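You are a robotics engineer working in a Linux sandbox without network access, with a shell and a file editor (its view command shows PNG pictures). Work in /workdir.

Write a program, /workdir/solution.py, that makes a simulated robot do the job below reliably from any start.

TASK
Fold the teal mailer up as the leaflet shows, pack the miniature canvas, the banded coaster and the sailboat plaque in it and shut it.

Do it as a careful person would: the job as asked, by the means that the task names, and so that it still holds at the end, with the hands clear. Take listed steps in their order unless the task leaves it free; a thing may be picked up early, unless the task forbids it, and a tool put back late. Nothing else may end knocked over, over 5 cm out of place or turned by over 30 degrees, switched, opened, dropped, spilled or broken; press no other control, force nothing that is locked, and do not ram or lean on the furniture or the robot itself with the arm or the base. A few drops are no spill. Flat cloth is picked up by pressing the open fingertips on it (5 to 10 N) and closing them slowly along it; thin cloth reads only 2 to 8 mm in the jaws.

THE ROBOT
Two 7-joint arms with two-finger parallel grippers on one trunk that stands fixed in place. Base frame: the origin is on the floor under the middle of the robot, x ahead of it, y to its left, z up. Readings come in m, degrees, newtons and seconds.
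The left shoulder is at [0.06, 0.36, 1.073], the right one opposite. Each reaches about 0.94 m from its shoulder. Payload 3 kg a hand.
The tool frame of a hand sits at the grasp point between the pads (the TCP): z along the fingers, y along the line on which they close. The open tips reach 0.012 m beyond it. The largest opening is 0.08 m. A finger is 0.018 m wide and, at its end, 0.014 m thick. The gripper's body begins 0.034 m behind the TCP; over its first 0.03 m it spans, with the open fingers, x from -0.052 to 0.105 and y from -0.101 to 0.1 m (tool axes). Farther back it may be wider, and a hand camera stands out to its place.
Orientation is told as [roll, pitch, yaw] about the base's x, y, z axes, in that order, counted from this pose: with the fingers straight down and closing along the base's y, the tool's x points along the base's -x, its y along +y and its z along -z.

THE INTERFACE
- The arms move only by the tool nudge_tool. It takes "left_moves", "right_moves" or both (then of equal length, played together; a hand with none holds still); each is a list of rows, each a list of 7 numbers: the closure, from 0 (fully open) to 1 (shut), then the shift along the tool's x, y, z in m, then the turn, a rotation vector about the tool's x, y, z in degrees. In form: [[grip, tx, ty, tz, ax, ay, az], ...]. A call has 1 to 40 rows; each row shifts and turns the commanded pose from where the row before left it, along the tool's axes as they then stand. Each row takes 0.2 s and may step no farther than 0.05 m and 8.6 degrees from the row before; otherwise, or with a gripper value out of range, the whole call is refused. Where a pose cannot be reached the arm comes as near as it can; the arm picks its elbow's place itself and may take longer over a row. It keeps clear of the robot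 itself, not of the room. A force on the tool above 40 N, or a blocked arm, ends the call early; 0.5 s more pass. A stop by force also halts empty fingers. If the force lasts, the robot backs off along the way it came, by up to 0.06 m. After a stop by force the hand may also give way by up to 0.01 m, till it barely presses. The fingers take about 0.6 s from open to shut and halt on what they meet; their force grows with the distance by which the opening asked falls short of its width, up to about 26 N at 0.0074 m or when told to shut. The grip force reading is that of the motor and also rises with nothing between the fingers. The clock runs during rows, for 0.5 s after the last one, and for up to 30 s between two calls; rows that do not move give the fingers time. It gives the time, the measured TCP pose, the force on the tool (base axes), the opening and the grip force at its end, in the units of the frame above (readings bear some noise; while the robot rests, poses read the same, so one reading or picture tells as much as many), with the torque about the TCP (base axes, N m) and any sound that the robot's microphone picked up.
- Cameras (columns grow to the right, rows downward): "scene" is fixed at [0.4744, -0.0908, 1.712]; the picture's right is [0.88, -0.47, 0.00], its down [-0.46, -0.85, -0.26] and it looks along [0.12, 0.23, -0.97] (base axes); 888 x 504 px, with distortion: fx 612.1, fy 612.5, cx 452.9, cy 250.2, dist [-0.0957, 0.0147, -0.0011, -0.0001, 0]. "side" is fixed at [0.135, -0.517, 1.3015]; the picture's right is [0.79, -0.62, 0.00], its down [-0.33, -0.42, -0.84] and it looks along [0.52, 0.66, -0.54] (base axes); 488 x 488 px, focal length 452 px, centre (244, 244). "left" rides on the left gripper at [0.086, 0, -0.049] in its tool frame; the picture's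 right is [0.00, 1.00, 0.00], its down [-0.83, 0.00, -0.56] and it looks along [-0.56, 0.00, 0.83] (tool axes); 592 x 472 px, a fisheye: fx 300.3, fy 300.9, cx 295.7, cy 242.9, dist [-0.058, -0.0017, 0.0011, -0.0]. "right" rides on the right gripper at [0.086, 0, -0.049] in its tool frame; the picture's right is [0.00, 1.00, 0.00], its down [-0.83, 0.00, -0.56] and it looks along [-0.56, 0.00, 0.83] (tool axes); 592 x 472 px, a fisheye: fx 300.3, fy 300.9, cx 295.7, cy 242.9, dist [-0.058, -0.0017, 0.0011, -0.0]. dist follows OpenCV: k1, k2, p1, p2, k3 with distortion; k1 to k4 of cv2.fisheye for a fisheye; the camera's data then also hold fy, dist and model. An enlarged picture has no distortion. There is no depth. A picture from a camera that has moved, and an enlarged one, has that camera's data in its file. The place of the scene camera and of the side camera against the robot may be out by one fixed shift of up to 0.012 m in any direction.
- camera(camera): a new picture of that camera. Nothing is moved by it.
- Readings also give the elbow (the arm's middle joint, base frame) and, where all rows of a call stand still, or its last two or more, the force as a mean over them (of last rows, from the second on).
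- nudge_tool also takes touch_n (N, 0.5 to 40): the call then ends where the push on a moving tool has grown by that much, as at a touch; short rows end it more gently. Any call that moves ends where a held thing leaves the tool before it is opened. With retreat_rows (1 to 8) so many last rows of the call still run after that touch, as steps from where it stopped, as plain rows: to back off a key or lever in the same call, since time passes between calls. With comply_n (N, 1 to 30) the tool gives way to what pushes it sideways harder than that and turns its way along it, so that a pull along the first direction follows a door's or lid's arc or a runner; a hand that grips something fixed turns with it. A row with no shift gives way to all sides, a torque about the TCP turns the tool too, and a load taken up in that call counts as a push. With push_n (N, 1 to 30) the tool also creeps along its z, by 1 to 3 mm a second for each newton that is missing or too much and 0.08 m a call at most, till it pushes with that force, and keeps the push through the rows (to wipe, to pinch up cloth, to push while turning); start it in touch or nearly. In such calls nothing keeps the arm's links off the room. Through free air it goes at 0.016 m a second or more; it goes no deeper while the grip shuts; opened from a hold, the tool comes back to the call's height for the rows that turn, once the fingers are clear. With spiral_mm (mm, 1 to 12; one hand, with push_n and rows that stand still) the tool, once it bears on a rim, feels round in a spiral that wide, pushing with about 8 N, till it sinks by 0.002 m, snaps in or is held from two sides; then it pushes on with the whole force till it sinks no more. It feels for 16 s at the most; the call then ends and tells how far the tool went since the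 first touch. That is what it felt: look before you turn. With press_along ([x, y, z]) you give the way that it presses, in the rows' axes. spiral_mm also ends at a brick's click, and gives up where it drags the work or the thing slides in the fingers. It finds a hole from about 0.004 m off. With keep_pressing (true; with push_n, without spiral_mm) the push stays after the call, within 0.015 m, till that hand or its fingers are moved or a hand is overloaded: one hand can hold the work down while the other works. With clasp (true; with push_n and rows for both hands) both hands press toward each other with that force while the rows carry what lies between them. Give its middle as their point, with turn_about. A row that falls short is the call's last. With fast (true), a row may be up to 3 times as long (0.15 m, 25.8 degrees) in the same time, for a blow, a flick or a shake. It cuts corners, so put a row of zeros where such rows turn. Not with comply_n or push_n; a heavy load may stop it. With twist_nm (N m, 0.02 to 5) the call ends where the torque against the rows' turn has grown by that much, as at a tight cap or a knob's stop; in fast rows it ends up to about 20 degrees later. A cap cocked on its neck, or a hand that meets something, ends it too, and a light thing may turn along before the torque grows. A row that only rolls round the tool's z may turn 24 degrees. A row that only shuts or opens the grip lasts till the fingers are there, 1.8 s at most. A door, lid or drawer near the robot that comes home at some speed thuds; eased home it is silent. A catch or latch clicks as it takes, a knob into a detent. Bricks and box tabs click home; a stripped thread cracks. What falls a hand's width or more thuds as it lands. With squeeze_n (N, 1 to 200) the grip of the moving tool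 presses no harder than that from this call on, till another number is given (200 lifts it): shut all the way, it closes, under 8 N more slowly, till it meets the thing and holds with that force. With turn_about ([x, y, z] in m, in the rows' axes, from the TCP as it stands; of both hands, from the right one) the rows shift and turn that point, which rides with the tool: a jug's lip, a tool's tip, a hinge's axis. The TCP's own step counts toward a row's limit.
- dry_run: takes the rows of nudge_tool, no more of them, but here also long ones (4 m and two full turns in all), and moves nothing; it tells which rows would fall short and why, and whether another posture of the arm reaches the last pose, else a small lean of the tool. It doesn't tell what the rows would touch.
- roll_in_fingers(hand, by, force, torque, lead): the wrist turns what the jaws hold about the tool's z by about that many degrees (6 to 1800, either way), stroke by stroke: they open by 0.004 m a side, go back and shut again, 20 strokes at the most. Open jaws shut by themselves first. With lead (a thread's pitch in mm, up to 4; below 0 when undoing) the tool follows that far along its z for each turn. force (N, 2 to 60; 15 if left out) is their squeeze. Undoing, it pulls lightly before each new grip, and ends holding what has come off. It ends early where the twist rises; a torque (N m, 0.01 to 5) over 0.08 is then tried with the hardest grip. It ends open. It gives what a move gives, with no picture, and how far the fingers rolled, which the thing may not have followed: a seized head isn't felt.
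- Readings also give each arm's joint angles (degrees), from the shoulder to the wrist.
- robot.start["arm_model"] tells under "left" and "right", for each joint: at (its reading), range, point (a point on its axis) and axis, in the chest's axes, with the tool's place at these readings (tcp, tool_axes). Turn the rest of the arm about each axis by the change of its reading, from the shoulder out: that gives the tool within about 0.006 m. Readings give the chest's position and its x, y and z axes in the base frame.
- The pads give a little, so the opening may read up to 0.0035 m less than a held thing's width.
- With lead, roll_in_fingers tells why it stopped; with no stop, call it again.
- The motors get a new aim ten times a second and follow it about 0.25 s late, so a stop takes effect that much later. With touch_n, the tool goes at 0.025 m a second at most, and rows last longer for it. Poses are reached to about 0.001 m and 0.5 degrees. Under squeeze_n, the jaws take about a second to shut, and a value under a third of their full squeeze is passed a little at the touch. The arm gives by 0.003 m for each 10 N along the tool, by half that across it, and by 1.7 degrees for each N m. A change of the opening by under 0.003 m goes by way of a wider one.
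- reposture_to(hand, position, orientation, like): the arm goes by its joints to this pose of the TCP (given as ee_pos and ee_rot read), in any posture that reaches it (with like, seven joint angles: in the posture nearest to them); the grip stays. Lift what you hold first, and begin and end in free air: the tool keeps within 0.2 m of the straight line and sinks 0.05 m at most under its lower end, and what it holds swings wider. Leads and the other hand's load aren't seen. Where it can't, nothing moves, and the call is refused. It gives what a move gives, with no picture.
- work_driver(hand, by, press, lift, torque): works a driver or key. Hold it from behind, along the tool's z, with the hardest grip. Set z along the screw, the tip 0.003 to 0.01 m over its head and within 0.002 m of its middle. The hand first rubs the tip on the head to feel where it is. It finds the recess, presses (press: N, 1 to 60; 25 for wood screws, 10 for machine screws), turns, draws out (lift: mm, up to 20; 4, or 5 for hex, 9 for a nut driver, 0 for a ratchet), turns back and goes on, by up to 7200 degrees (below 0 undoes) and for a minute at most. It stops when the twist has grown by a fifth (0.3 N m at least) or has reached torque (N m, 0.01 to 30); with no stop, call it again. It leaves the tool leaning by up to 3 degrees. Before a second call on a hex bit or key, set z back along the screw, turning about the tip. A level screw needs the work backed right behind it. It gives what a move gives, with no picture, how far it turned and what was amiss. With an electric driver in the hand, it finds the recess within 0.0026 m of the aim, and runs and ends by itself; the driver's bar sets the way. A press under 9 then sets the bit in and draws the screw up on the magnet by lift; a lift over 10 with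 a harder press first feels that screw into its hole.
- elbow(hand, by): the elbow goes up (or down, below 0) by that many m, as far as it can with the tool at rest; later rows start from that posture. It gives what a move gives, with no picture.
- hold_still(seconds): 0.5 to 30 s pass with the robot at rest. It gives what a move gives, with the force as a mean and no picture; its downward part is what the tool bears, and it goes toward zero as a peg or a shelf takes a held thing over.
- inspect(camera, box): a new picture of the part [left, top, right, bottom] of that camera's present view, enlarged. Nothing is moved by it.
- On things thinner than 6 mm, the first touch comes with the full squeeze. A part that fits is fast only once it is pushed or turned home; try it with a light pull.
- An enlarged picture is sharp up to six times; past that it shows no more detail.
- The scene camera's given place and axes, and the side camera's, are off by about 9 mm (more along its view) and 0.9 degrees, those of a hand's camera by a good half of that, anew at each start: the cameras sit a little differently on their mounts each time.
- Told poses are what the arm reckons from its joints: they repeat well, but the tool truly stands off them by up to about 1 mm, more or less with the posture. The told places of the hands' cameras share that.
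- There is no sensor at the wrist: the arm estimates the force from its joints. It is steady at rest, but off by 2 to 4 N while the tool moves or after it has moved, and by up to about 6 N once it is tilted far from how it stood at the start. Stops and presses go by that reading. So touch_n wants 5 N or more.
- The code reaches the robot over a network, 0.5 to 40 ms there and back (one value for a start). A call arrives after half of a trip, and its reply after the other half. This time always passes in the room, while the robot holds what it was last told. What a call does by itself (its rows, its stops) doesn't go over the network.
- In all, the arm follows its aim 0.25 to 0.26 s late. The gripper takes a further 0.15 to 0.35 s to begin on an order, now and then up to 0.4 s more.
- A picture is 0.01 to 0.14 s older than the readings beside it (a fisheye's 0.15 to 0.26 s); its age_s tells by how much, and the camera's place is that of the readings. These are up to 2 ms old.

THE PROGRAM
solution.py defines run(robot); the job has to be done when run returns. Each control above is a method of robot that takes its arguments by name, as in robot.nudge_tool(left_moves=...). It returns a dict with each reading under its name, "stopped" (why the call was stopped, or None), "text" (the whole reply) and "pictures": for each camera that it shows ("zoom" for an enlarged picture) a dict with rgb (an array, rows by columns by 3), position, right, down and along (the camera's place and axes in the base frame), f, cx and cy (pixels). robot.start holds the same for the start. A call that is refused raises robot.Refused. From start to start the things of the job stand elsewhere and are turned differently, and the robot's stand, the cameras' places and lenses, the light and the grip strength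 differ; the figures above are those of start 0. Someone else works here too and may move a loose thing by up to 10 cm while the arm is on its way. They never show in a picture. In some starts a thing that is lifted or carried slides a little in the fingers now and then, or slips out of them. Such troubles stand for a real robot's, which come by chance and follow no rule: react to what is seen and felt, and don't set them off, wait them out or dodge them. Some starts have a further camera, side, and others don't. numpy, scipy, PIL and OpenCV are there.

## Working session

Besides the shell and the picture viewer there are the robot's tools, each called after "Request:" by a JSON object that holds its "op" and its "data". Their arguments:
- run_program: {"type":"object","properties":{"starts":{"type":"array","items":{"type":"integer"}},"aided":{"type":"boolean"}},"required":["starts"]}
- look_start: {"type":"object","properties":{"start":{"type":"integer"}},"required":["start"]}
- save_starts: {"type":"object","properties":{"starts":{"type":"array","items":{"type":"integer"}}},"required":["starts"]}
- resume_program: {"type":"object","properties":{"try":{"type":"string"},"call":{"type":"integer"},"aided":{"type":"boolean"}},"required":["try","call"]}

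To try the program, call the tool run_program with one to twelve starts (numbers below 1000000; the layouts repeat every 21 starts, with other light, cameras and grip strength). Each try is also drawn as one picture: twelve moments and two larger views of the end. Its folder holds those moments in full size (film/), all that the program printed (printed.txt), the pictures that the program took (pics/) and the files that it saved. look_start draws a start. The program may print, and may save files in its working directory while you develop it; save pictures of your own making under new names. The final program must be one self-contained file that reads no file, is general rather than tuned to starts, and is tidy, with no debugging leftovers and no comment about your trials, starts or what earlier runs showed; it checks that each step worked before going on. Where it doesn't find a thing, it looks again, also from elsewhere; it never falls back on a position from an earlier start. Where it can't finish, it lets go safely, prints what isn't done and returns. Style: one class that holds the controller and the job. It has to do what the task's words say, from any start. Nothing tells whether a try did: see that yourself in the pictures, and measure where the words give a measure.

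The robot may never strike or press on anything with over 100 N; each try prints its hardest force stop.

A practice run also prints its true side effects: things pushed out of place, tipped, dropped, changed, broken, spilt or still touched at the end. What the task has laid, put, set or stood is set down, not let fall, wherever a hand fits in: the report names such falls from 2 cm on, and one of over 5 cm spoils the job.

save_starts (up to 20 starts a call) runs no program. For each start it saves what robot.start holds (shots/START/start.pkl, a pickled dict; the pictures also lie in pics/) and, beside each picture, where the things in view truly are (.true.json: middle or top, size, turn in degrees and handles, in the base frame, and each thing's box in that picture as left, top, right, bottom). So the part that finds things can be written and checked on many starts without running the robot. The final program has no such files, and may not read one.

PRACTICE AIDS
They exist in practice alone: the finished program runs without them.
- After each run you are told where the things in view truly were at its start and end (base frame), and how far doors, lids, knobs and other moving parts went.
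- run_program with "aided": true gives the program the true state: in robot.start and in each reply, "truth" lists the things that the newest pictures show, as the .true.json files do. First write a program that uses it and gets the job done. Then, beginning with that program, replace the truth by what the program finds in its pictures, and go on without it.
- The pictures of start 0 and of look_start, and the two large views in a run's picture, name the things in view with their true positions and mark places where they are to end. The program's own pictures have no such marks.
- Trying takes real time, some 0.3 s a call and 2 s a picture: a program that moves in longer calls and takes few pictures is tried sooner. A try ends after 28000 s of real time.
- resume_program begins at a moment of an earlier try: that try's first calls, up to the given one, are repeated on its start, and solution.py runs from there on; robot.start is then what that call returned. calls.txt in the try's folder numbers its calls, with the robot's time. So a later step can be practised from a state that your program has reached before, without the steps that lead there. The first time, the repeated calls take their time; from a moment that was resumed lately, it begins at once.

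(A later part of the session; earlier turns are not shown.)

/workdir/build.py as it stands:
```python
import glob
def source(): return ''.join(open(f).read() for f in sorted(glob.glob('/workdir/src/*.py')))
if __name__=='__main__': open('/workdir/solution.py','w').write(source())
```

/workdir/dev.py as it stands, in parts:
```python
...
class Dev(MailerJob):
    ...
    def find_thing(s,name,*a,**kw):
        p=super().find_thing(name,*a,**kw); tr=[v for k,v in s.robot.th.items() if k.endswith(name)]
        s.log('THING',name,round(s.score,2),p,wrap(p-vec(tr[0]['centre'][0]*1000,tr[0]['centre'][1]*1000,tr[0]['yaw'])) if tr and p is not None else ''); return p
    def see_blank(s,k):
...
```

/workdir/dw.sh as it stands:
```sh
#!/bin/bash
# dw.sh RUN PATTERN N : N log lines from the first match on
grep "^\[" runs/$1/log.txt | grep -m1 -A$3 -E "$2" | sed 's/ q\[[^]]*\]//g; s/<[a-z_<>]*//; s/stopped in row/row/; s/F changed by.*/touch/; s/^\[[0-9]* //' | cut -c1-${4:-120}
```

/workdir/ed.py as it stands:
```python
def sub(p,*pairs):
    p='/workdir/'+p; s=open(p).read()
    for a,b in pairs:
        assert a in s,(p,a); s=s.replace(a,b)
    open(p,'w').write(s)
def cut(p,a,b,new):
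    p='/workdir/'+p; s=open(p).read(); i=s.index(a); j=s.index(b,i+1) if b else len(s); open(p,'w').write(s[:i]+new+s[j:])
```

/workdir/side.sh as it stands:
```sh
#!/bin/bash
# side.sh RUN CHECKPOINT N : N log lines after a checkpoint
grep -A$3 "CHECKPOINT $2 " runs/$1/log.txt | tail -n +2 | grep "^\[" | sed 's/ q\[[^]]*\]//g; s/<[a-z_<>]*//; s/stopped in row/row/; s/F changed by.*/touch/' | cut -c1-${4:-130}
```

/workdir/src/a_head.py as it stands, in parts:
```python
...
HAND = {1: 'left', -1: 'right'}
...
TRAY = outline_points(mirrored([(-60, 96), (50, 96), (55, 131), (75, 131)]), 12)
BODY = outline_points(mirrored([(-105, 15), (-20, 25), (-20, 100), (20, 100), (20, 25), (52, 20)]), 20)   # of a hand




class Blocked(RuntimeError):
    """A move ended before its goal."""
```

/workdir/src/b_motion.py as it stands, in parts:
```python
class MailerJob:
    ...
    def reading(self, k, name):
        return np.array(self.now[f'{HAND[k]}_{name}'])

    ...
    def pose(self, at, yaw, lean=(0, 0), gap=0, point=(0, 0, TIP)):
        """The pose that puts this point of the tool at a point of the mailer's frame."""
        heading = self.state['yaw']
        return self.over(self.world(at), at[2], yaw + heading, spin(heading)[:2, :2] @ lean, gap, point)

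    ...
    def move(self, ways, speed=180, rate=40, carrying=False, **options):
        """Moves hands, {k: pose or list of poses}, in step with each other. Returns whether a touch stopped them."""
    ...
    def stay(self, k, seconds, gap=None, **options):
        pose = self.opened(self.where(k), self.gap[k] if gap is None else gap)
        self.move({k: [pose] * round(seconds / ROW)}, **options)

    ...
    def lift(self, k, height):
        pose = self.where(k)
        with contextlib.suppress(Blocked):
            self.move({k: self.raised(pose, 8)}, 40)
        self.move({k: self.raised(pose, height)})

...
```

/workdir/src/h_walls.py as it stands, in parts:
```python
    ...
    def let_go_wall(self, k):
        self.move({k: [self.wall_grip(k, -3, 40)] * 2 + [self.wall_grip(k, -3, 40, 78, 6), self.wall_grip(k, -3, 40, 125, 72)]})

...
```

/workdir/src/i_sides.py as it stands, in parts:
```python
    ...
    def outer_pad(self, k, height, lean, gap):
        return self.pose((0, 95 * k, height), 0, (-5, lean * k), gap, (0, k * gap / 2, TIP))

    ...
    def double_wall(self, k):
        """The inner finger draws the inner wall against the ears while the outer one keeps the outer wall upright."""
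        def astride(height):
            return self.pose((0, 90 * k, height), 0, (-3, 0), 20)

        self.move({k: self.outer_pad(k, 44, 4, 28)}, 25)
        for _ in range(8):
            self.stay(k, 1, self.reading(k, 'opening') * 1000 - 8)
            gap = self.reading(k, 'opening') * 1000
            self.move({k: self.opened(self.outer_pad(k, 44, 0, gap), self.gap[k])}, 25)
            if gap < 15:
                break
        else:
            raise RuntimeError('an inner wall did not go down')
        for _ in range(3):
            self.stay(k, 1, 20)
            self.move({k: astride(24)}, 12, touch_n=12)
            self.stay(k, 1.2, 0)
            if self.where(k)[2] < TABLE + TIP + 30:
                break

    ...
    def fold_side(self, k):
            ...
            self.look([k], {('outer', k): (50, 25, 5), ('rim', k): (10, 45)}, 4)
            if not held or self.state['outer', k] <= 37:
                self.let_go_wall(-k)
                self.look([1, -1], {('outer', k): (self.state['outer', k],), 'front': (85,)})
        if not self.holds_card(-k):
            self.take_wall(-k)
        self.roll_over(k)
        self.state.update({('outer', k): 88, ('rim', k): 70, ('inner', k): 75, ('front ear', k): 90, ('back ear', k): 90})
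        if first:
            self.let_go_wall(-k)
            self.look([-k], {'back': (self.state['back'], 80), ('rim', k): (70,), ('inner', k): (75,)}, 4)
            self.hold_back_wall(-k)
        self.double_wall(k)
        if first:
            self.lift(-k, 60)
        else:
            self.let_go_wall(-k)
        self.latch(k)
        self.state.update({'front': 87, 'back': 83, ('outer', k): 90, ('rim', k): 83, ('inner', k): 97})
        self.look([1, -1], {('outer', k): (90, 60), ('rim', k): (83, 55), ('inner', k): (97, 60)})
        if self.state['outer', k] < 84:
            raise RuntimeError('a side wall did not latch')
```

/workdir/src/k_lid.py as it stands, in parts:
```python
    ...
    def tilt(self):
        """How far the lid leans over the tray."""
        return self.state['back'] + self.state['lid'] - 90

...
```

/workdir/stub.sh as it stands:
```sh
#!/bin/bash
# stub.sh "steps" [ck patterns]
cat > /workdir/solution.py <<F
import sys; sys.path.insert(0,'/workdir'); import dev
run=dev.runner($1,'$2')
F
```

Request:
{"op": "resume_program", "data": {"try": "runs/114_start50", "call": 168, "aided": true}}

```text
start 50: the program ran to its end; ended at 345 s after 91 calls; force stops 0; side effects: none; picture: runs/116_start50/film.png
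truly, at the start (base frame, m): teal mailer middle [0.504, 0.18, 0.741], turned -89.0 degrees; miniature canvas middle [0.714, -0.089, 0.748], turned -118.0 degrees; teal mailer inside top [0.508, 0.181, 0.743], turned -89.0 degrees; banded coaster middle [0.514, -0.156, 0.748], turned 57.0 degrees; sailboat plaque middle [0.439, -0.141, 0.749], turned -77.0 degrees; teal mailer left back ear middle [0.586, 0.297, 0.741], turned to 0.0 degrees (shut 90.0, open 0.0); teal mailer left outer wall middle [0.502, 0.303, 0.741], turned to -0.0 degrees (shut 90.0, open 0.0); teal mailer back wall middle [0.589, 0.182, 0.741], turned to -0.0 degrees (shut 90.0, open 0.0); teal mailer left wall top middle [0.501, 0.335, 0.741], turned to 0.0 degrees (shut 90.0, open 0.0); teal mailer left lid wing middle [0.672, 0.286, 0.741], turned to 0.0 degrees (shut 90.0, open 0.0); teal mailer left inner wall middle [0.501, 0.367, 0.741], turned to 0.0 degrees (shut 90.0, open 0.0); teal mailer lid middle [0.673, 0.183, 0.741], turned to -0.0 degrees (shut 90.0, open 0.0); teal mailer left front ear middle [0.418, 0.294, 0.741], turned to -0.0 degrees (shut 90.0, open 0.0); teal mailer front wall middle [0.418, 0.179, 0.741], turned to 0.0 degrees (shut 90.0, open 0.0); teal mailer right inner wall middle [0.507, -0.006, 0.741], turned to 0.0 degrees (shut 90.0, open 0.0); top knob middle [0.47, 0.464, 0.76], turned -90.0 degrees
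truly, at the end (base frame, m): teal mailer middle [0.561, 0.109, 0.741], turned -88.0 degrees; miniature canvas middle [0.714, -0.089, 0.748], turned -118.0 degrees; teal mailer inside top [0.565, 0.109, 0.743], turned -88.0 degrees; banded coaster middle [0.514, -0.156, 0.748], turned 57.0 degrees; sailboat plaque middle [0.439, -0.141, 0.749], turned -77.0 degrees; teal mailer right lid wing middle [0.633, 0.008, 0.855], turned to 4.1 degrees (shut 90.0, open 0.0); teal mailer left lid wing middle [0.627, 0.214, 0.854], turned to -0.2 degrees (shut 90.0, open 0.0); teal mailer right wall top middle [0.564, 0.018, 0.8], turned to 83.6 degrees (shut 90.0, open 0.0); teal mailer right front ear middle [0.53, 0.017, 0.771], turned to 89.5 degrees (shut 90.0, open 0.0); teal mailer left front ear middle [0.523, 0.203, 0.771], turned to 75.7 degrees (shut 90.0, open 0.0); teal mailer right outer wall middle [0.564, 0.015, 0.771], turned to 89.5 degrees (shut 90.0, open 0.0); teal mailer right inner wall middle [0.564, 0.022, 0.772], turned to 95.7 degrees (shut 90.0, open 0.0); teal mailer left inner wall middle [0.554, 0.295, 0.746], turned to 0.4 degrees (shut 90.0, open 0.0); teal mailer left wall top middle [0.555, 0.263, 0.744], turned to 0.0 degrees (shut 90.0, open 0.0); teal mailer left back ear middle [0.593, 0.209, 0.771], turned to 67.4 degrees (shut 90.0, open 0.0); teal mailer right back ear middle [0.598, 0.02, 0.771], turned to 89.5 degrees (shut 90.0, open 0.0)
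truly, parts that move: teal mailer left back ear turns from 90 (shut) to 0 (open) degrees: 0 at the start, 0 to 76.5 on the way, 67.4 at the end; teal mailer left outer wall turns from 90 (shut) to 0 (open) degrees: -0 at the start, -0 to 15.8 on the way, 2.7 at the end; teal mailer back wall turns from 90 (shut) to 0 (open) degrees: -0 at the start, -0 to 91.5 on the way, 86.2 at the end; teal mailer left wall top turns from 90 (shut) to 0 (open) degrees: 0 at the start, -0.4 to 0 on the way, 0 at the end; teal mailer left lid wing turns from 90 (shut) to 0 (open) degrees: 0 at the start, -0.2 to 0 on the way, -0.2 at the end; teal mailer left inner wall turns from 90 (shut) to 0 (open) degrees: 0 at the start, 0 to 0.4 on the way, 0.4 at the end; teal mailer lid turns from 90 (shut) to 0 (open) degrees: -0 at the start, -5.8 to 3.3 on the way, -5.8 at the end; teal mailer left front ear turns from 90 (shut) to 0 (open) degrees: -0 at the start, -0 to 77 on the way, 75.7 at the end
resumed 114_start50/ck_fold_ears.pkl 0.4
OK 345
```

```bash
cd /workdir; ./dw.sh 116_start50 "hold_back_wall" 44 110 | sed 's/plaque.*//; s/oaster.*//; s/canvas.*//'; grep -A14 EXC runs/114_start39/log.txt | grep -v "^    " | cut -c1-150; grep -B4 EXC runs/114_start39/log.txt | cut -c1-200
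```

```text
#210]   hold_back_wall |L [ 43 102 70] F[ 1 -1 2] op0.0
#211]      TRUE x=561 y=113 yaw=1 F=87 B=63 Ro=90 Ri=83 eLB=75 eRF=90 eRB=94 
#212]   hold_back_wall |L [ 43 103 66] F[-1 1 3] op0.0 row 5 (left hand): touch
#213]      TRUE x=560 y=113 yaw=1 F=87 B=63 Ro=90 Ri=83 eLB=74 eRF=90 eRB=93 
#214]   hold_back_wall |L [ 17 102 47] F[-2 0 10] op0.0
#215]      TRUE x=562 y=115 yaw=0 Ro=88 Ri=77 eLB=74 eRF=89 eRB=89 
#216]   double_wall |R [ 0 -81 45] F[-3 1 0] op30.4
#217]      TRUE x=563 y=116 yaw=0 Ro=86 Ri=86 eLB=76 eRF=89 eRB=89 
#219]   stay |R [ 1 -81 45] F[-1 1 -1] op24.0
#220]      TRUE x=564 y=116 yaw=0 Ro=86 Ri=97 eLB=76 eRF=89 eRB=89 
#220]   stay |R [ 1 -81 45] F[-1 1 -1] op24.0
#221]      TRUE x=564 y=116 yaw=0 Ro=86 Ri=97 eLB=76 eRF=89 eRB=89 
#222]   double_wall |R [ 0 -82 45] F[0 2 0] op23.6
#223]      TRUE x=563 y=116 yaw=0 Ro=86 Ri=99 eLB=76 eRF=89 eRB=89 
#224]   stay |R [ 0 -83 45] F[1 0 2] op18.0
#225]      TRUE x=564 y=116 yaw=0 Ro=88 Ri=114 eLB=76 eRF=89 eRB=89 
#226]   double_wall |R [ 0 -83 45] F[2 6 3] op17.6
#227]      TRUE x=563 y=115 yaw=0 Ro=88 Ri=115 eLB=76 eRF=89 eRB=89 
#228]   stay |R [ 0 -85 45] F[0 3 3] op11.2
#229]      TRUE x=563 y=115 yaw=0 Ro=90 Ri=128 eLB=76 eRF=90 eRB=90 
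#230]   double_wall |R [ 0 -88 44] F[1 5 2] op10.4
#231]      TRUE x=562 y=112 yaw=0 Ro=90 Ri=125 eLB=72 eRF=90 eRB=90 
#232]   stay |R [ -1 -88 45] F[ 0 1 -2] op20.8
#233]      TRUE x=562 y=112 yaw=0 Ro=89 Ri=114 eLB=72 eRF=89 eRB=90 
#234]   double_wall |R [ 0 -92 22] F[0 4 1] op20.8
#235]      TRUE x=562 y=112 yaw=0 Ro=90 Ri=124 eLB=71 eRF=90 eRB=90 
#236]   stay |R [ 1 -94 21] F[ 1 2 -3] op8.4
#237]      TRUE x=563 y=108 yaw=1 Ro=90 Ri=123 eLB=67 eRF=90 eRB=90 
#238]   lift |L [ 17 102 49] F[ 0 -2 2] op0.0
#239]      TRUE x=561 y=108 yaw=2 Ro=90 Ri=122 eLB=67 eRF=90 eRB=90 
#240]   lift |L [ 19 101 106] F[-1 0 1] op0.0
#241]      TRUE x=560 y=108 yaw=2 F=85 B=92 Ro=90 Ri=122 eLB=67 eRF=90 eRB=90 
#242]   stay |R [ 1 -93 21] F[ 0 0 -2] op8.8
#243]      TRUE x=560 y=108 yaw=2 F=85 B=92 Ro=90 Ri=120 eLB=67 eRF=90 eRB=90 
#244]   stay |R [ 2 -92 18] F[-4 -4 20] op9.2
#245]      TRUE x=561 y=109 yaw=2 F=85 B=90 Ro=90 Ri=116 eLB=67 eRF=90 eRB=90 
#246]   stay |R [ 2 -92 16] F[-3 -3 24] op9.6 heard: click, click
#247]      TRUE x=561 y=109 yaw=2 F=85 B=86 Ro=90 Ri=100 eLB=67 eRF=90 eRB=90 
#248]   latch |R [ 3 -91 15] F[-3 0 17] op30.4
#249]      TRUE x=562 y=109 yaw=2 F=85 B=86 Ro=90 Ri=96 eLB=67 eRF=90 eRB=90 
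#250]   lift |R [ 2 -93 15] F[0 2 4] op30.4
#251]      TRUE x=561 y=109 yaw=2 F=85 B=86 Ro=90 Ri=96 eLB=67 eRF=90 eRB=90 
#252]   lift |R [ 1 -92 83] F[-2 1 -2] op30.4
#253]      TRUE x=561 y=109 yaw=2 Ro=90 Ri=96 eLB=67 eRF=90 eRB=90 
#254]   look |L [-30 180 190] F[ 0 -1 0] op79.6 |R [ -30 -180 190] F[-3 1 0] op80.0
[445 #281] EXC Traceback (most recent call last):
  File "/workdir/dev.py", line 77, in f
  File "/workdir/all.py", line 1486, in <lambda>
  File "/workdir/all.py", line 1241, in fold_side
  File "/workdir/all.py", line 1205, in double_wall
  File "/workdir/all.py", line 274, in stay
  File "/workdir/dev.py", line 32, in move
  File "/workdir/all.py", line 267, in move
dev.Blocked: stopped in row 3 (right hand): the force on the tool passed its limit at 40 N (the readings are from after the stop); the commanded pose 

[447 #282]   stay<withdraw |L [ 1 91 26] F[ 0 -1 -1] op29.0 q[ 40 42 -22 108 27 31 3]
[438 #278]   double_wall<fold_side |L [ 0 86 45] F[2 1 4] op14.2 q[ 42 40 -23 110 26 30 4]
[442 #279]   stay<double_wall |L [ 0 86 45] F[0 2 3] op20.3 q[ 42 40 -23 110 26 30 4]
[444 #280]   double_wall<fold_side |L [-1 86 25] F[ 0 -5 6] op20.6 q[ 41 43 -22 108 26 31 4]
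[445 #281]   stay<double_wall |L [ 0 91 26] F[ 1 -1 1] op9.0 q[ 40 42 -22 108 27 31 3] stopped in row 3 (right hand): F passed its limit at 40 N (t
[445 #281] EXC Traceback (most recent call last):
```

```bash
cd /workdir; python3 - <<'E'
from ed import sub
sub('src/i_sides.py',('''        def astride(height):
            return self.pose((0, 90 * k, height), 0, (-3, 0), 20)

        self.move({k: self.outer_pad(k, 44, 4, 28)}, 25)''','''        self.move({k: self.outer_pad(k, 44, 4, 28)}, 25)'''),
('''            if gap < 15:
                break
        else:
            raise RuntimeError('an inner wall did not go down')
        for _ in range(3):
            self.stay(k, 1, 20)
            self.move({k: astride(24)}, 12, touch_n=12)
''','''            if gap < 15:
                return
        raise RuntimeError('an inner wall did not go down')

    def clamp_wall(self, k):
        """Goes down astride the doubled wall and squeezes it flat."""
        for _ in range(3):
            self.stay(k, 1, 20)
            self.move({k: self.pose((0, 90 * k, 24), 0, (-3, 0), 20)}, 12, touch_n=12)
'''),
('''        if first:
            self.lift(-k, 60)
        else:
            self.let_go_wall(-k)
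''','''        if first:
            self.clamp_wall(k)
            self.lift(-k, 60)
        else:
            self.let_go_wall(-k)
            self.clamp_wall(k)
'''))
E
cat src/j_pack.py src/k_lid.py
```

```text
    # ------------------------------------------------------------------ packing

    def shift_tray(self, place):
        k = 1
        self.rest(-k)
        self.travel(k, self.wall_grip(k, 0, 50, 115), 150)
        self.take_wall(k)
        self.slide_by_wall(k, place)
        self.let_go_wall(k)
        self.look([k], {'front': (88,)})

    def make_room(self):
        """Slides the tray away from the things on the table if the hand could not get at one of them."""
        grips = [self.grip_pose(name, place, 0) for name, place in self.things.items()]
        hands = np.vstack([self.spread(BODY, grip, grip[3]) for grip in grips])
        arms = np.vstack([grip[:2] - np.arange(0, 241, 20)[:, None] * unit(self.bearing(-1, grip)) for grip in grips])

        def cramp(places):
            off_tray = abs(hands - places[..., None, :] - (8, 0)) - (68, 131)
            off_lid = np.maximum(abs(arms - places[..., None, :] - (78, 0)) - (22, 110), 0)
            return (np.maximum(15 - off_tray.max(-1).min(-1), 0)
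                    + np.maximum(75 - np.linalg.norm(off_lid, axis=-1).min(-1), 0))

        if cramp(self.place()[:2]) > 5:
            self.shift_tray(self.best_place(
                lambda p: 20 * cramp(p) + self.crowding(TRAY, p, 0) + self.overhang(TRAY, p, 0, 0)
                + 40 * self.stretch(-1, p + (10, 60)) + 40 * np.maximum(430 - p[..., 0], 0), self.place()))
            self.rest(1)

    def in_tray(self, name):
        """Where a thing lies on the tray's floor, as the right hand's camera sees it; None if it does not."""
        for x, y in ((-5, 0), (10, -30), (10, 30)):
            self.move({-1: self.pose((x, y, 125), 0, (-8, 0), 80)})
            place = self.find_thing(name, self.snap('right'), self.world((0, 0, 0)), 70, CARD, TEAL)
            if place is not None and (abs(self.local((*place[:2], TABLE))[:2]) < (50, 80)).all():
                return self.local((*place[:2], TABLE))[:2]
        return None

    def stow(self, name):
        """Carries the held thing low round the tray and sets it in. The hand leans so that its body clears the walls."""
        (x, y), width = SPOTS[name], THINGS[name][GRIP_TURN[name] == 0]
        k, here = np.sign(y), self.where(-1)
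        start = self.local(here[:3])
        way = [self.pose((-20, -190, 29), 0), self.pose((-20, -160, 72), 0)]
        if start[0] > -20:
            aside = self.over(self.world((start[0], min(start[1], -255), 0)), 29, here[3], gap=0)
            way = [aside, self.pose((-20, -255, 29), 0)] + way
        if not self.carry(name, way[:-1]):
            return False
        if name == 'plaque':   # it has the least room, so a slide in the fingers counts
            held = self.find_thing(name, self.snap('right'), self.where(-1), 20, 26)
            if held is not None:
                x -= np.clip(self.local((*held[:2], TABLE))[0] + 17, -8, 12)

        def spot(height, lean=12, inward=0, gap=0):
            return self.pose((x, y - inward * k, height), 0, (0, -lean * k), gap, (0, 0, TIP + 3))

        way = [way[-1], self.pose((min(x, 0), y, 72), 0)]
        if not (self.carry(name, way) and self.carry(name, [spot(60, 6, 3), spot(30, 12, 3)], 60)):
            return False
        self.set_down(name, spot(3.5 + width / 2 * np.sin(np.radians(12))), width + 8)
        self.move({-1: [spot(30, 12, 4, width + 8), spot(75, 6, 6, width + 8)]})
        return True

    def push_coaster(self, place):
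        """Pushes the coaster to the back wall, which the hand's body keeps it from being set down at."""
        def behind(x, height):
            return self.pose((x, place[1], height), 0, (0, 12))

        x = max(place[0] - 42, -42)
        self.move({-1: [behind(x, 85), behind(x, 40), behind(x, 12)]}, 100)
        self.move({-1: behind(-11, 12)}, 40)
        self.move({-1: [behind(-18, 14), behind(-18, 85)]})

    def pack(self, name):
        for _ in range(4):
            self.make_room()
            if not self.pick(name):
                continue
            if not self.stow(name):
                self.things[name][:2] = self.where(-1)[:2]
                self.stay(-1, 0.8, 60)
                self.lift(-1, 100)
                if abs(self.local(self.where(-1)[:3])[1]) > 170:
                    continue
            place = self.in_tray(name)
            if place is not None:
                if name == 'coaster' and place[0] < 21:
                    self.push_coaster(place)
                del self.things[name]
                return
        raise RuntimeError(f'the {name} could not be packed')

    def pack_all(self):
        self.rest(1, -1)
        pictures = self.snap('scene')
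        for name, last in self.things.items():
            place = self.find_thing(name, pictures, last)
            self.things[name] = last if place is None else place
        for name in THINGS:
            self.pack(name)
            self.measure(['right', 'scene'], drift=3)

    # ------------------------------------------------------------------ the lid

    def tilt(self):
        """How far the lid leans over the tray."""
        return self.state['back'] + self.state['lid'] - 90

    def on_lid(self, tilt, up, ahead, y=0, back=None):
        """The point that lies up along the lid, at this tilt, and ahead of its inner face."""
        x, z = vec(56.6, 1.5) + 58 * unit(back or self.state['back']) + up * unit(90 + tilt) + ahead * unit(180 + tilt)
        return vec(x, y, z)

    def both(self, way, speed=180):
        self.move({k: way(k) for k in HAND}, speed)

    def bend_wings(self):
        """Both hands pinch the wings and start their creases."""
        def grip(k, angle, gap=0, out=0):
            pose = self.pose(self.on_lid(tilt, 74, 0, 114 * k), -90 * k, (0, 35 * k), gap, (0, 0, out))
            pose = self.turned(pose, self.on_lid(tilt, 74, 0, 82 * k), (0, 0, angle * k))
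            return self.turned(pose, self.on_lid(tilt, 74, 0), (0, -tilt, 0))

        tilt = self.tilt()
        self.both(lambda k: [grip(k, 0, 50, 70), grip(k, 0, 50)])
        self.both(lambda k: grip(k, 0))
        self.both(lambda k: [grip(k, angle) for angle in (15, 30, 42, 52)], 60)
        self.both(lambda k: [grip(k, 38), grip(k, 24)], 60)
        self.both(lambda k: [grip(k, 24, 30), grip(k, 24, 30, 45)], 60)

    def astride_lid(self, k, tilt, y, ahead, gap):
        """Hand k comes from the side, with its front pad this far ahead of the lid."""
        return self.pose(self.on_lid(tilt, 70, ahead - gap / 2, y * k), -90 * k, (0, 68 * k), gap)

    def let_go_wing(self, k, tilt):
        self.stay(k, 1.2, 76)
        self.move({k: [self.astride_lid(k, tilt, y, 62, 76) for y in (56, 130)]}, 60)

    def clamp_wings(self, tilt):
        """The front fingers sweep the wings in; both hands then clamp them flat on the lid, which sets them square."""
        self.both(lambda k: [self.astride_lid(k, tilt, 150, 9, 58)] * 2)
        for step in ((130, 10, 58), (118, 25, 58), (102, 35, 58), (86, 37, 58), (71, 35, 58), (70, 27, 38), (60, 27, 31), (50, 28, 31)):
            self.both(lambda k: self.astride_lid(k, tilt, *step), 50)
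        self.both(lambda k: [self.opened(self.astride_lid(k, tilt, 50, 4.5, 6), 0)] * 8, 50)

    def astride_tuck(self, tilt, tuck, back=None):
        """The left hand's fingertips on the outside of lid and tuck flap, either side of their crease."""
        lean, down, along = 20 - 0.6 * tilt, -unit(90 + tilt), unit(90 + tilt + tuck)
        corner = self.on_lid(tilt, 109.4, 0, 0, back)[::2] - 1.5 * (down + along) / abs(np.linalg.det([down, along]))
        on_tuck, on_lid = np.linalg.solve(np.c_[along, -down], 40 * unit(180 - lean))
        x, z = corner + (on_tuck * along + on_lid * down) / 2
        return self.pose((x, 0, z), -90, (lean, 0), 40)

    def fold_tuck(self, tilt):
        """The left hand sweeps the tuck flap over, no farther than need be: its spring holds the lid shut."""
        def sweep(angle, radius, edge):
            up, ahead = radius * unit(angle) + 1.5 * unit(angle - 90)
            return self.pose(self.on_lid(tilt, 109.4 + up, ahead), -90, (15, 0), 40, (0, -20 - edge, TIP))

        self.move({1: [self.pose((40, 190, 210), -90, (0, 45), 40), self.pose((85, 110, 255), -90, (10, 15), 40),
                       self.raised(sweep(-15, 46, 14), 35), sweep(-12, 44, 14)]})
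        self.move({1: [sweep(*step) for step in ((10, 44, 14), (35, 45, 14), (55, 45, 14), (75, 46, 14), (90, 35, 0), (100, 38, 0))]}, 60)
        self.move({1: self.astride_tuck(tilt, 106)}, 30)

    def lower_lid(self):
        """Carries lid and tuck flap down into the tray and presses the lid home."""
        def pressing(tilt, lean):
            return self.pose(self.on_lid(tilt, 74, -1.5, 0, 88), -90, (lean, 0), 60, (0, 30, TIP))

        for steps in (((10, 106), (20, 106), (30, 106), (42, 106)), ((52, 108),), ((58, 110), (64, 111), (71, 107))):
            self.measure(['right', 'scene'], {'lid': (self.state['lid'],), 'tuck': (106,)})
            self.move({1: [self.astride_tuck(tilt, tuck, 88) for tilt, tuck in steps]}, 50)
            self.state.update(back=89, lid=steps[-1][0])
        self.move({1: [pressing(73, -8), pressing(80, 3), pressing(85, 8)]}, 30)
        self.move({1: pressing(95, 8)}, 10, touch_n=15)
        self.wait(3)
        self.lift(1, 70)

    def shut(self):
        place = self.best_place(lambda p: self.crowding(TRAY, p, 0) + self.overhang(TRAY, p, 0, 8), vec(490, 70))
        if np.linalg.norm((self.place() - place) * (1, 1, 8)) > 65:
            self.shift_tray(place)
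        self.look([1, -1], height=220)
        if all(self.state.get(('wing', k), 0) < 15 for k in HAND):
            self.bend_wings()
            self.look([1, -1], {('wing', k): (23,) for k in HAND}, height=220)
        tilt = self.tilt()
        self.clamp_wings(tilt)
        self.let_go_wing(1, tilt)
        self.state.update({('wing', 1): 93, ('wing', -1): 172})
        self.look([1], {'lid': (self.state['lid'] + 4,)}, height=220)
        tilt = self.tilt()
        self.fold_tuck(tilt)
        self.let_go_wing(-1, tilt)
        self.move({-1: self.pose((0, -240, 170), 90, (0, -35), 76)})
        self.state['wing', -1] = 98
        self.lower_lid()
        self.state.update({'back': 90, 'tuck': 88, ('wing', 1): 95, ('wing', -1): 95})
        self.look([1, -1], {'lid': (90, 75, 55, 30)}, 15)
        if self.tilt() < 80:
            raise RuntimeError('the lid did not stay shut')
```

```bash
cd /workdir; cat src/d_table.py src/f_things.py
```

```text
    # ------------------------------------------------------------------ the table

    def snap(self, *cameras):
        self.wait(0.5)
        return [self.prepared(name, self.robot.camera(camera=name)['pictures'][name]) for name in cameras]

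    def top_view(self, picture, layer, centre, size, step, height, yaw=0):
        """A layer of the picture laid on the level plane at this height; rows run along y, columns along x."""
        x, y = np.meshgrid(*[(np.arange(n) - (n - 1) / 2) * step for n in size])
        points = np.c_[x.ravel(), y.ravel(), np.zeros(x.size)] @ spin(yaw).T + vec(*centre[:2], TABLE + height)
        return self.sample(picture[layer], self.project(picture, points).reshape(*x.shape, 2))

    def table_map(self, picture, layer):
        centre = vec(*MAP_CORNER) + (vec(*MAP_CELLS) - 1) / 2 * CELL
        return self.top_view(picture, layer, centre, MAP_CELLS, CELL, 0)

    @staticmethod
    def cells(points):
        return (np.asarray(points)[..., :2] - MAP_CORNER) / CELL

    def footprint(self, state):
        """The mailer seen from above, as a mask on the table's map."""
        mask = np.zeros(MAP_CELLS[::-1], np.uint8)
        for name, (rotation, offset) in self.placed_panels(state).items():
            if name:
                cv2.fillPoly(mask, [np.round(self.cells(OUTLINES[name] @ rotation.T + offset)).astype(np.int32)], 1)
        return mask

    def find_blank(self, pictures):
        """The flat blank's rough place, and how well it matches there (0 to 1)."""
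        seen = sum(self.table_map(p, 'valid') for p in pictures)
        teal = sum(self.table_map(p, 'valid') * (self.table_map(p, 'teal') > 0.2) for p in pictures)
        teal = cv2.resize(np.minimum(2 * teal / np.maximum(seen, 1), 1), None, fx=0.5, fy=0.5, interpolation=cv2.INTER_AREA)
        teal = np.pad(teal, 62)
        best = []
        for yaw in range(-180, 180, 3):
            middle = dict(x=MAP_CORNER[0] + 124.5 * CELL, y=MAP_CORNER[1] + 124.5 * CELL, yaw=yaw)
            shape = cv2.resize(self.footprint(middle)[:250, :250].astype(np.float32), (125, 125), interpolation=cv2.INTER_AREA)
            kernel = 2 * shape - cv2.dilate(shape, np.ones((13, 13)))
            _, score, _, cell = cv2.minMaxLoc(cv2.matchTemplate(teal, kernel, cv2.TM_CCORR) / shape.sum())
            best.append((score, *(MAP_CORNER + (vec(*cell) * 2 + 0.5) * CELL), yaw))
        score, x, y, yaw = max(best)
        return dict(x=x, y=y, yaw=yaw), score

    def find_thing(self, name, pictures, near=None, radius=130, height=0, ground=WOOD):
        """Place [x, y, yaw] of a thing that stands at this height, by its top face; None if it is not seen."""
        height += THINGS[name][2]
        centre, radius = ((600, 0), 450) if near is None else (near, radius)

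        def search(picture, centre, radius, step, yaws):
            face, found = painted(name, step, ground), []
            size = np.array(face.shape[1::-1]) + 2 * round(radius / step)
            for yaw in yaws if name != 'coaster' else [0]:
                view = self.top_view(picture, 'smooth', centre, size, step, height, yaw)
                scores = np.mean([cv2.matchTemplate(seen, wanted, cv2.TM_CCOEFF_NORMED)
                                  for seen, wanted in zip(details(view, step), details(face, step))], 0)
                _, score, _, cell = cv2.minMaxLoc(scores * (scores < 0.99))
                offset = (vec(*cell) - (len(scores) - 1) / 2) * step
                found.append((score, *(centre[:2] + spin(yaw)[:2, :2] @ offset), yaw))
            return max(found)

        found = []
        for picture in pictures:
            _, x, y, yaw = search(picture, vec(*centre), radius, 3, range(0, 360, 10))
            _, x, y, yaw = search(picture, vec(x, y), 6, 1, yaw + np.arange(-9, 10, 3))
            found.append(search(picture, vec(x, y), 1.5, 0.5, yaw + np.arange(-2, 2.1)))
        score, *place = max(found)
        self.score = score
        return vec(*place) if score > (0.66 if radius > 100 else 0.55) else None

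    def map_table(self, pictures):
        """Finds the table's edges and what stands on it, from the colour of the wood round the blank."""
        blank = self.footprint(self.state)
        apart = ndimage.distance_transform_edt(1 - blank) * CELL
        votes, voters = 0, 0
        for picture in pictures:
            colour, valid = self.table_map(picture, 'smooth') + 1, self.table_map(picture, 'clear') > 0.9
            ring = valid & (apart > 8) & (apart < 60) & (colour[..., 0] > 1.1 * colour[..., 2])
            if ring.sum() > 300:
                ratio = np.log(colour / np.median(colour[ring], 0))
                wood = ((abs(ratio[..., 0] - ratio[..., 2]) < 0.2) & (abs(ratio[..., 0] - ratio[..., 1]) < 0.08)
                        & (abs(ratio[..., 1]) < 0.5))
                votes, voters = votes + (wood & valid), voters + valid
        if not np.any(votes):
            raise RuntimeError('the table was not seen')
        wood = ndimage.binary_opening(votes > 0.55 * voters, np.ones((5, 5)))
        labels, _ = ndimage.label(wood | (apart < 8))
        wood &= labels == labels[blank > 0][0]
        rim = np.argwhere(wood & ~ndimage.binary_erosion(wood))[:, ::-1] * CELL + MAP_CORNER

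        def edge(angle):
            depth = rim @ unit(angle)
            offset = np.median(depth[depth < np.percentile(depth, 1) + 6])
            return (abs(depth - offset) < 3).sum(), unit(angle), offset

        angle = max(np.arange(-45, 45, 0.5), key=lambda a: sum(edge(a + turned)[0] for turned in (-90, 0, 90)))
        edges = [edge(angle + turned) for turned in (-90, 0, 90)]
        self.edges = [(normal, offset) for count, normal, offset in edges if count * CELL > 120]
        places = np.stack(np.meshgrid(*map(np.arange, MAP_CELLS)), -1) * CELL + MAP_CORNER
        free = (votes > 0.25 * voters) | (apart < 12) | (self.support(places) < 12)
        for name, place in self.things.items():
            free |= self.thing_distance(name, place, places) < 22
        blocked = ndimage.binary_opening(~free, np.ones((5, 5))) | (places[..., 0] < 185)
        self.room = (ndimage.distance_transform_edt(~blocked) * CELL).astype(np.float32)

    def support(self, points):
        """How far points lie inside the table's edges."""
        return np.min([points[..., :2] @ normal - offset for normal, offset in self.edges], 0)

    @staticmethod
    def thing_distance(name, place, points):
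        inside = abs((points[..., :2] - place[:2]) @ spin(place[2])[:2, :2]) - vec(*THINGS[name][:2]) / 2
        return np.linalg.norm(np.maximum(inside, 0), axis=-1)


    # ------------------------------------------------------------------ the things

    def search_thing(self, name):
        """Looks for a thing all over the table: with the scene camera, then from several places."""
        self.rest(1, -1)
        place = self.find_thing(name, self.snap('scene', 'right', 'left'))
        for spot in ((420, -120), (600, -120), (560, 120), (420, 200)):
            if place is None:
                self.travel(-1, self.over(spot, 280, 0), 280)
                place = self.find_thing(name, self.snap('right'))
        if place is None:
            raise RuntimeError(f'the {name} was not found')
        self.things[name] = place

    def grip_pose(self, name, place, height):
        """The right hand's pose over a thing, turned so that its fingers are clear of the other things."""
        width = THINGS[name][GRIP_TURN[name] == 0]
        gap = min(width + 18, 80)
        yaws = np.arange(-60, 91, 15) if name == 'coaster' else [wrap(place[2] + GRIP_TURN[name] - 20, 180) + 20]

        def cost(yaw):
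            fingers = self.spread(mirrored([(-9, gap / 2 + 14), (9, gap / 2 + 14), (0, gap / 2)]), place, yaw)
            apart = min([self.thing_distance(other, at, fingers).min() for other, at in self.things.items()
                         if other != name] + [self.hand_room(place, yaw), 15])
            return abs(yaw) - 20 * apart

        return self.over(place, height, min(yaws, key=cost), gap=gap)

    def approach(self, name):
        """Brings the right hand just over a thing, following it if it has been moved."""
        self.travel(-1, self.grip_pose(name, self.things[name], 110), 240)
        for _ in range(6):
            last, place = self.things[name], self.find_thing(name, self.snap('right'), self.things[name])
            if place is None:
                self.search_thing(name)
                self.travel(-1, self.grip_pose(name, self.things[name], 110), 240)
                continue
            self.things[name] = place
            if np.linalg.norm((place - last)[:2]) < 5 and self.where(-1)[2] < TABLE + 70:
                return
            self.move({-1: self.grip_pose(name, place, 34)})
        raise RuntimeError(f'the hand did not get over the {name}')

    def holds(self, name):
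        return abs(self.reading(-1, 'opening') * 1000 + 1 - THINGS[name][GRIP_TURN[name] == 0]) < 4.5

    def pick(self, name):
        """Takes a thing from the table. Returns whether the fingers hold it."""
        self.approach(name)
        pose = self.grip_pose(name, self.things[name], 3)
        self.move({-1: self.raised(pose, 24)})
        if not self.move({-1: pose}, 14, touch_n=9):
            self.move({-1: self.opened(pose, 0)})
            if self.holds(name) and self.carry(name, [self.opened(self.raised(pose, 26), 0)]):
                return True
        self.stay(-1, 0.8, pose[6])
        self.lift(-1, 60)
        return False

    def carry(self, name, way, speed=140, **options):
        """Moves the hand that holds a thing. Returns whether it still holds it."""
        try:
            self.move({-1: way}, speed, carrying=True, **options)
        except Blocked as error:
            if 'left the tool' not in str(error):
                raise
            return False
        return self.holds(name)

    def set_down(self, name, pose, gap):
        """Lowers the held thing to pose, or till it bears, and lets go. Returns whether it was held till then."""
        held = self.carry(name, [self.raised(pose, 12)], 60) and self.carry(name, [self.raised(pose, -2)], 8, touch_n=6)
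        self.stay(-1, 0.8, gap)
        return held

    def park(self, name, apart):
        """Sets a thing down off the mailer's way."""
        self.rest(1)
        for _ in range(4):
            if self.pick(name):
                place, here = self.parking(name, apart), self.where(-1)
                goal = self.over(place, 3, wrap(place[2] + GRIP_TURN[name] - 20, 180) + 20, gap=0)
                gap = self.grip_pose(name, place, 0)[6]
                if self.carry(name, [self.raised(goal, here[2] - goal[2])]) and self.set_down(name, goal, gap):
                    self.things[name] = place
                    return self.lift(-1, 60)
                self.things[name][:2] = self.where(-1)[:2]
        raise RuntimeError(f'the {name} could not be moved out of the way')
```

```bash
cd /workdir; sed -i '/self.score = score/d' src/d_table.py; sed -i 's/round(s.score,2),//' dev.py; grep -n "score" t.py; for r in 111_start1 113_start0 113_start2 113_start17 114_start35 114_start39; do echo == $r; ./side.sh $r pack_all 80 200 | grep -E "FIT|let_go_wing|lower_lid.*touch" | cut -c1-130 | grep -v let_go_wing; ./side.sh $r pack_all 80 200 | grep -B1 -m1 "stay" | head -1| cut -c1-130; done
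```

```text
14:        o+=f" {s.score:.2f}:{np.linalg.norm((p-t)[:2]):.0f}" if p is not None and tr else f' {s.score:.2f}:-'
== 111_start1
[572 #376] FIT shift_tray True x=491 y=69 yaw=0 F=89 Li=97(+4)
[576 #381] FIT shut True x=491 y=69 yaw=0 Rt=82(+3) Ri=97(-3) Ro=86(-3) Lt=90(+3) Li=98(+5)
[589 #391] FIT shut True x=493 y=69 yaw=-0 Rt=82(+3) Ri=97(-3) Lt=90(+3) Li=98(+5) Lo=87(-3) wL=24 wR=24
[610 #407] FIT shut True x=508 y=69 yaw=-2 lid=4 Rt=82(+3) Ri=97(-3)
[625 #416] FIT lower_lid True x=511 y=71 yaw=-3 lid=5 Rt=82(+3) Ri=97(-3) Lt=91(+4) Li=98(+5) wR=98(-5) tuck=117(+12)
[628 #420] FIT lower_lid True x=510 y=71 yaw=-2 lid=40 eRF=87(-3) Rt=82(+3) Ri=97(-3) Lt=91(+4) Li=98(+5) wR=99(-5) tuck=106(-4)
[630 #424] FIT lower_lid True x=510 y=72 yaw=-2 lid=48(-2) eRF=86(-3) Rt=82(+3) Ri=97(-3) Lt=91(+4) Li=98(+5) wR=99(-5) tuck=113(+
[643 #435] FIT shut True x=511 y=72 yaw=-1 lid=85 eRF=87(-3) Rt=82(+3) Ri=97(-3) Lt=90(+3) Li=97(+4) wR=95(-8)
[602 #401]   both |L [ 73 50 128] F[-2 -1 2] op6.4 |R [ 74 -50 128] F[ 0 -1 4] op6.8
== 113_start0
[505 #336] FIT shift_tray True x=491 y=68 yaw=0 F=89 Lt=86(-3) Li=97(+7)
[510 #341] FIT shut True x=491 y=68 yaw=0 Lt=86(-3) Li=97(+7)
[523 #351] FIT shut True x=493 y=67 yaw=1 Lt=86(-3) Li=97(+7) wL=25(+2) wR=24
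[544 #367] FIT shut True x=498 y=74(-2) yaw=-2 lid=7
[558 #376] FIT lower_lid True x=498 y=76 yaw=-1 lid=7 Li=97(+6) wR=98(-5) tuck=105(-2)
[561 #380] FIT lower_lid True x=497 y=79 yaw=-1 lid=53(+11) Ro=94 Li=97(+6) wR=98(-5) tuck=107
[564 #384] FIT lower_lid True x=497 y=79 yaw=-1 F=93(+4) lid=57(+4) Li=97(+6) wR=98(-5) tuck=108(+2)
[577 #395] FIT shut True x=498 y=77(-2) yaw=-0 lid=86 Ro=95(+6) Li=97(+6) wR=95(-8)
[536 #361]   both |L [ 63 49 129] F[ 2 1 -2] op7.7 |R [ 63 -51 130] F[-2 0 -1] op5.7
== 113_start2
[620 #389] FIT shift_tray True x=491 y=69 yaw=0 F=89
[624 #394] FIT shut True x=491 y=69 yaw=0 Rt=83(+3)
[636 #404] FIT shut True x=493 y=70 yaw=0 Rt=83(+3) Lt=87(+3) wL=23 wR=23
[658 #420] FIT shut True x=501 y=78 yaw=-2 lid=7 Rt=83(+3)
[673 #429] FIT lower_lid True x=500 y=79 yaw=-2 lid=7 Rt=83(+3) Lt=87(+3) wR=98(-5) tuck=106(-2)
[676 #433] FIT lower_lid True x=499 y=81 yaw=-3 lid=41 Rt=83(+3) Lt=87(+3) wL=95(+3) wR=98(-5) tuck=117(+8)
[678 #437] FIT lower_lid True x=498(-2) y=81 yaw=-2 lid=49(-4) Rt=83(+3) Lt=87(+3) wL=95(+3) wR=98(-5) tuck=110(+2)
[692 #448] FIT shut True x=499 y=82 yaw=-2 lid=113 Rt=83(+3) Ro=92(+3) Lt=88(+3) wR=95(-8)
[650 #414]   both |L [ 65 51 130] F[1 0 1] op7.5 |R [ 64 -50 130] F[0 0 1] op5.6
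== 113_start17
[545 #360] FIT shut True x=479 y=93(+2) yaw=0 Lt=88(+4)
[557 #370] FIT shut True x=478 y=94(+2) yaw=0 Lt=88(+4) wL=25 wR=23
[579 #386] FIT shut True x=495 y=102 yaw=-2 lid=6
[594 #395] FIT lower_lid True x=494 y=103 yaw=-2 lid=6 Lt=88(+5) wR=98(-5) tuck=107(-2)
[597 #399] FIT lower_lid True x=493 y=104 yaw=-2 B=92 lid=38 Lt=88(+5) wR=98(-5) tuck=106(-6)
[599 #403] FIT lower_lid True x=492 y=104 yaw=-2 B=92 lid=47(-2) Lt=88(+5) wR=98(-5) tuck=113(+2)
[612 #414] FIT shut True x=493 y=103 yaw=-1 lid=89 eRF=85(-5) Lt=89(+5) wR=95(-8)
[571 #380]   both |L [ 75 50 128] F[-1 1 0] op7.6 |R [ 74 -50 128] F[ 1 -1 0] op6.0
== 114_start35
[623 #394] FIT shift_tray True Lo=85(-4) Lt=86(-3) Li=97(+7) x=489 y=67 yaw=0 F=88
[627 #399] FIT shut True Lo=85(-4) Lt=86(-3) Li=97(+7) Ro=87(-3) Rt=61(-18) Ri=105(+5) x=490 y=68 yaw=0
[639 #409] FIT shut True Lo=85(-4) Li=97(+7) Ro=87(-3) Rt=61(-18) Ri=105(+6) x=489 y=67 yaw=0 wL=24 wR=23
[659 #425] FIT shut True Ro=86(-3) Rt=62(-18) Ri=106(+6) x=502 y=71 yaw=-1 lid=2(-2)
[674 #434] FIT lower_lid True Li=97(+7) Rt=61(-18) Ri=106(+6) x=504(+2) y=73(+2) yaw=-2 lid=5(-2) eRB=86(-3) wR=98(-5) tuck=104(-2
[677 #438] FIT lower_lid True Li=97(+7) Rt=62(-18) Ri=106(+6) x=504(+2) y=73 yaw=-1 B=92(+2) lid=37(-2) wR=98(-5) tuck=106(-6)
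[679 #442] FIT lower_lid True Li=97(+7) Rt=62(-17) Ri=106(+6) x=503 y=73 yaw=-1 lid=47(-3) wR=98(-5) tuck=113
[684 #445]   lower_lid |L [-44 0 64] F[-2 3 5] op60.0 row 7 (left hand): touch
[693 #453] FIT shut True Lo=86(-4) Li=97(+7) Ro=85(-4) Rt=63(-17) Ri=106(+6) x=501 y=72 yaw=-1 F=87 lid=111 wR=96(-8)
[651 #419]   both |L [ 72 50 128] F[ 1 0 -2] op7.2 |R [ 72 -50 128] F[-1 2 5] op6.8
== 114_start39
[632 #413] FIT shift_tray True Lo=86(-3) Li=98(+9) x=529 y=29(-2) yaw=0 F=89
[636 #418] FIT shut True Lo=86(-4) Li=98(+8) Rt=89(+9) Ri=97(-3) x=529 y=30 yaw=0
[648 #428] FIT shut True Lo=86(-4) Li=97(+7) Rt=89(+10) x=529 y=30 yaw=1 wL=23 wR=24
[670 #444] FIT shut True Rt=90(+10) x=532 y=34(-3) yaw=-1 lid=5 eRB=93(+3)
[684 #453] FIT lower_lid True Li=95(+6) Rt=92(+12) x=533 y=35 yaw=1 lid=9 eRB=93(+3) wR=98(-5) tuck=104(-2)
[688 #457] FIT lower_lid True Li=95(+6) Rt=92(+13) x=533 y=38 yaw=1 lid=43 wR=98(-5) tuck=122(+15)
[690 #461] FIT lower_lid True Li=95(+5) Rt=92(+13) x=534 y=38 yaw=1 F=92(+3) lid=57(+5) wR=98(-5) tuck=112(+5)
[703 #472] FIT shut True Li=95(+5) Ro=87(-3) Rt=91(+12) x=535 y=40 yaw=1 lid=116 eLF=87(-3) wR=95(-8)
[662 #438]   both |L [ 62 49 130] F[-3 -1 -1] op7.2 |R [ 63 -49 129] F[ 3 -1 -1] op6.7
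```

```bash
cd /workdir; python3 - <<'E'
from ed import sub
sub('src/k_lid.py',('''4.5, 6), 0)] * 8, 50)
''','''4.5, 6), 0)] * 8, 50)
        if not all(0.004 < self.reading(k, 'opening') < 0.011 for k in HAND):
            raise RuntimeError('a wing was not clamped on the lid')
'''),('''{'lid': (self.state['lid'],), 'tuck': (106,)})
''','''{'lid': (self.state['lid'],), 'tuck': (106, 50)})
            if self.state['tuck'] < 70 and self.tilt() < 20:
                raise RuntimeError('the tuck flap did not fold')
'''))
sub('src/a_head.py',('''of a hand




class Blocked(RuntimeError):
    """A move ended before its goal."""
''','''of a hand


class Blocked(RuntimeError):
    """A move ended before its goal."""


''')) if 'class Blocked' in open('src/a_head.py').read() else None
E
tail -5 src/a_head.py | cat -A | cut -c1-60; head -8 src/b_motion.py | cut -c1-80; sed -i 's/{s.score:.2f}//g' t.py; ./stub.sh "dev.ALL" ""
```

```text
$
class Blocked(RuntimeError):$
    """A move ended before its goal."""$
$
$
class MailerJob:
    """The controller (motion, sight, planning) and the job. A step that fails r

    def __init__(self, robot):
        self.robot = robot
        self.now = robot.start
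        self.gap = {k: 80.0 for k in HAND}
        self.mounts = {name: np.zeros(6) for name in ('left', 'right', 'scene')}
```

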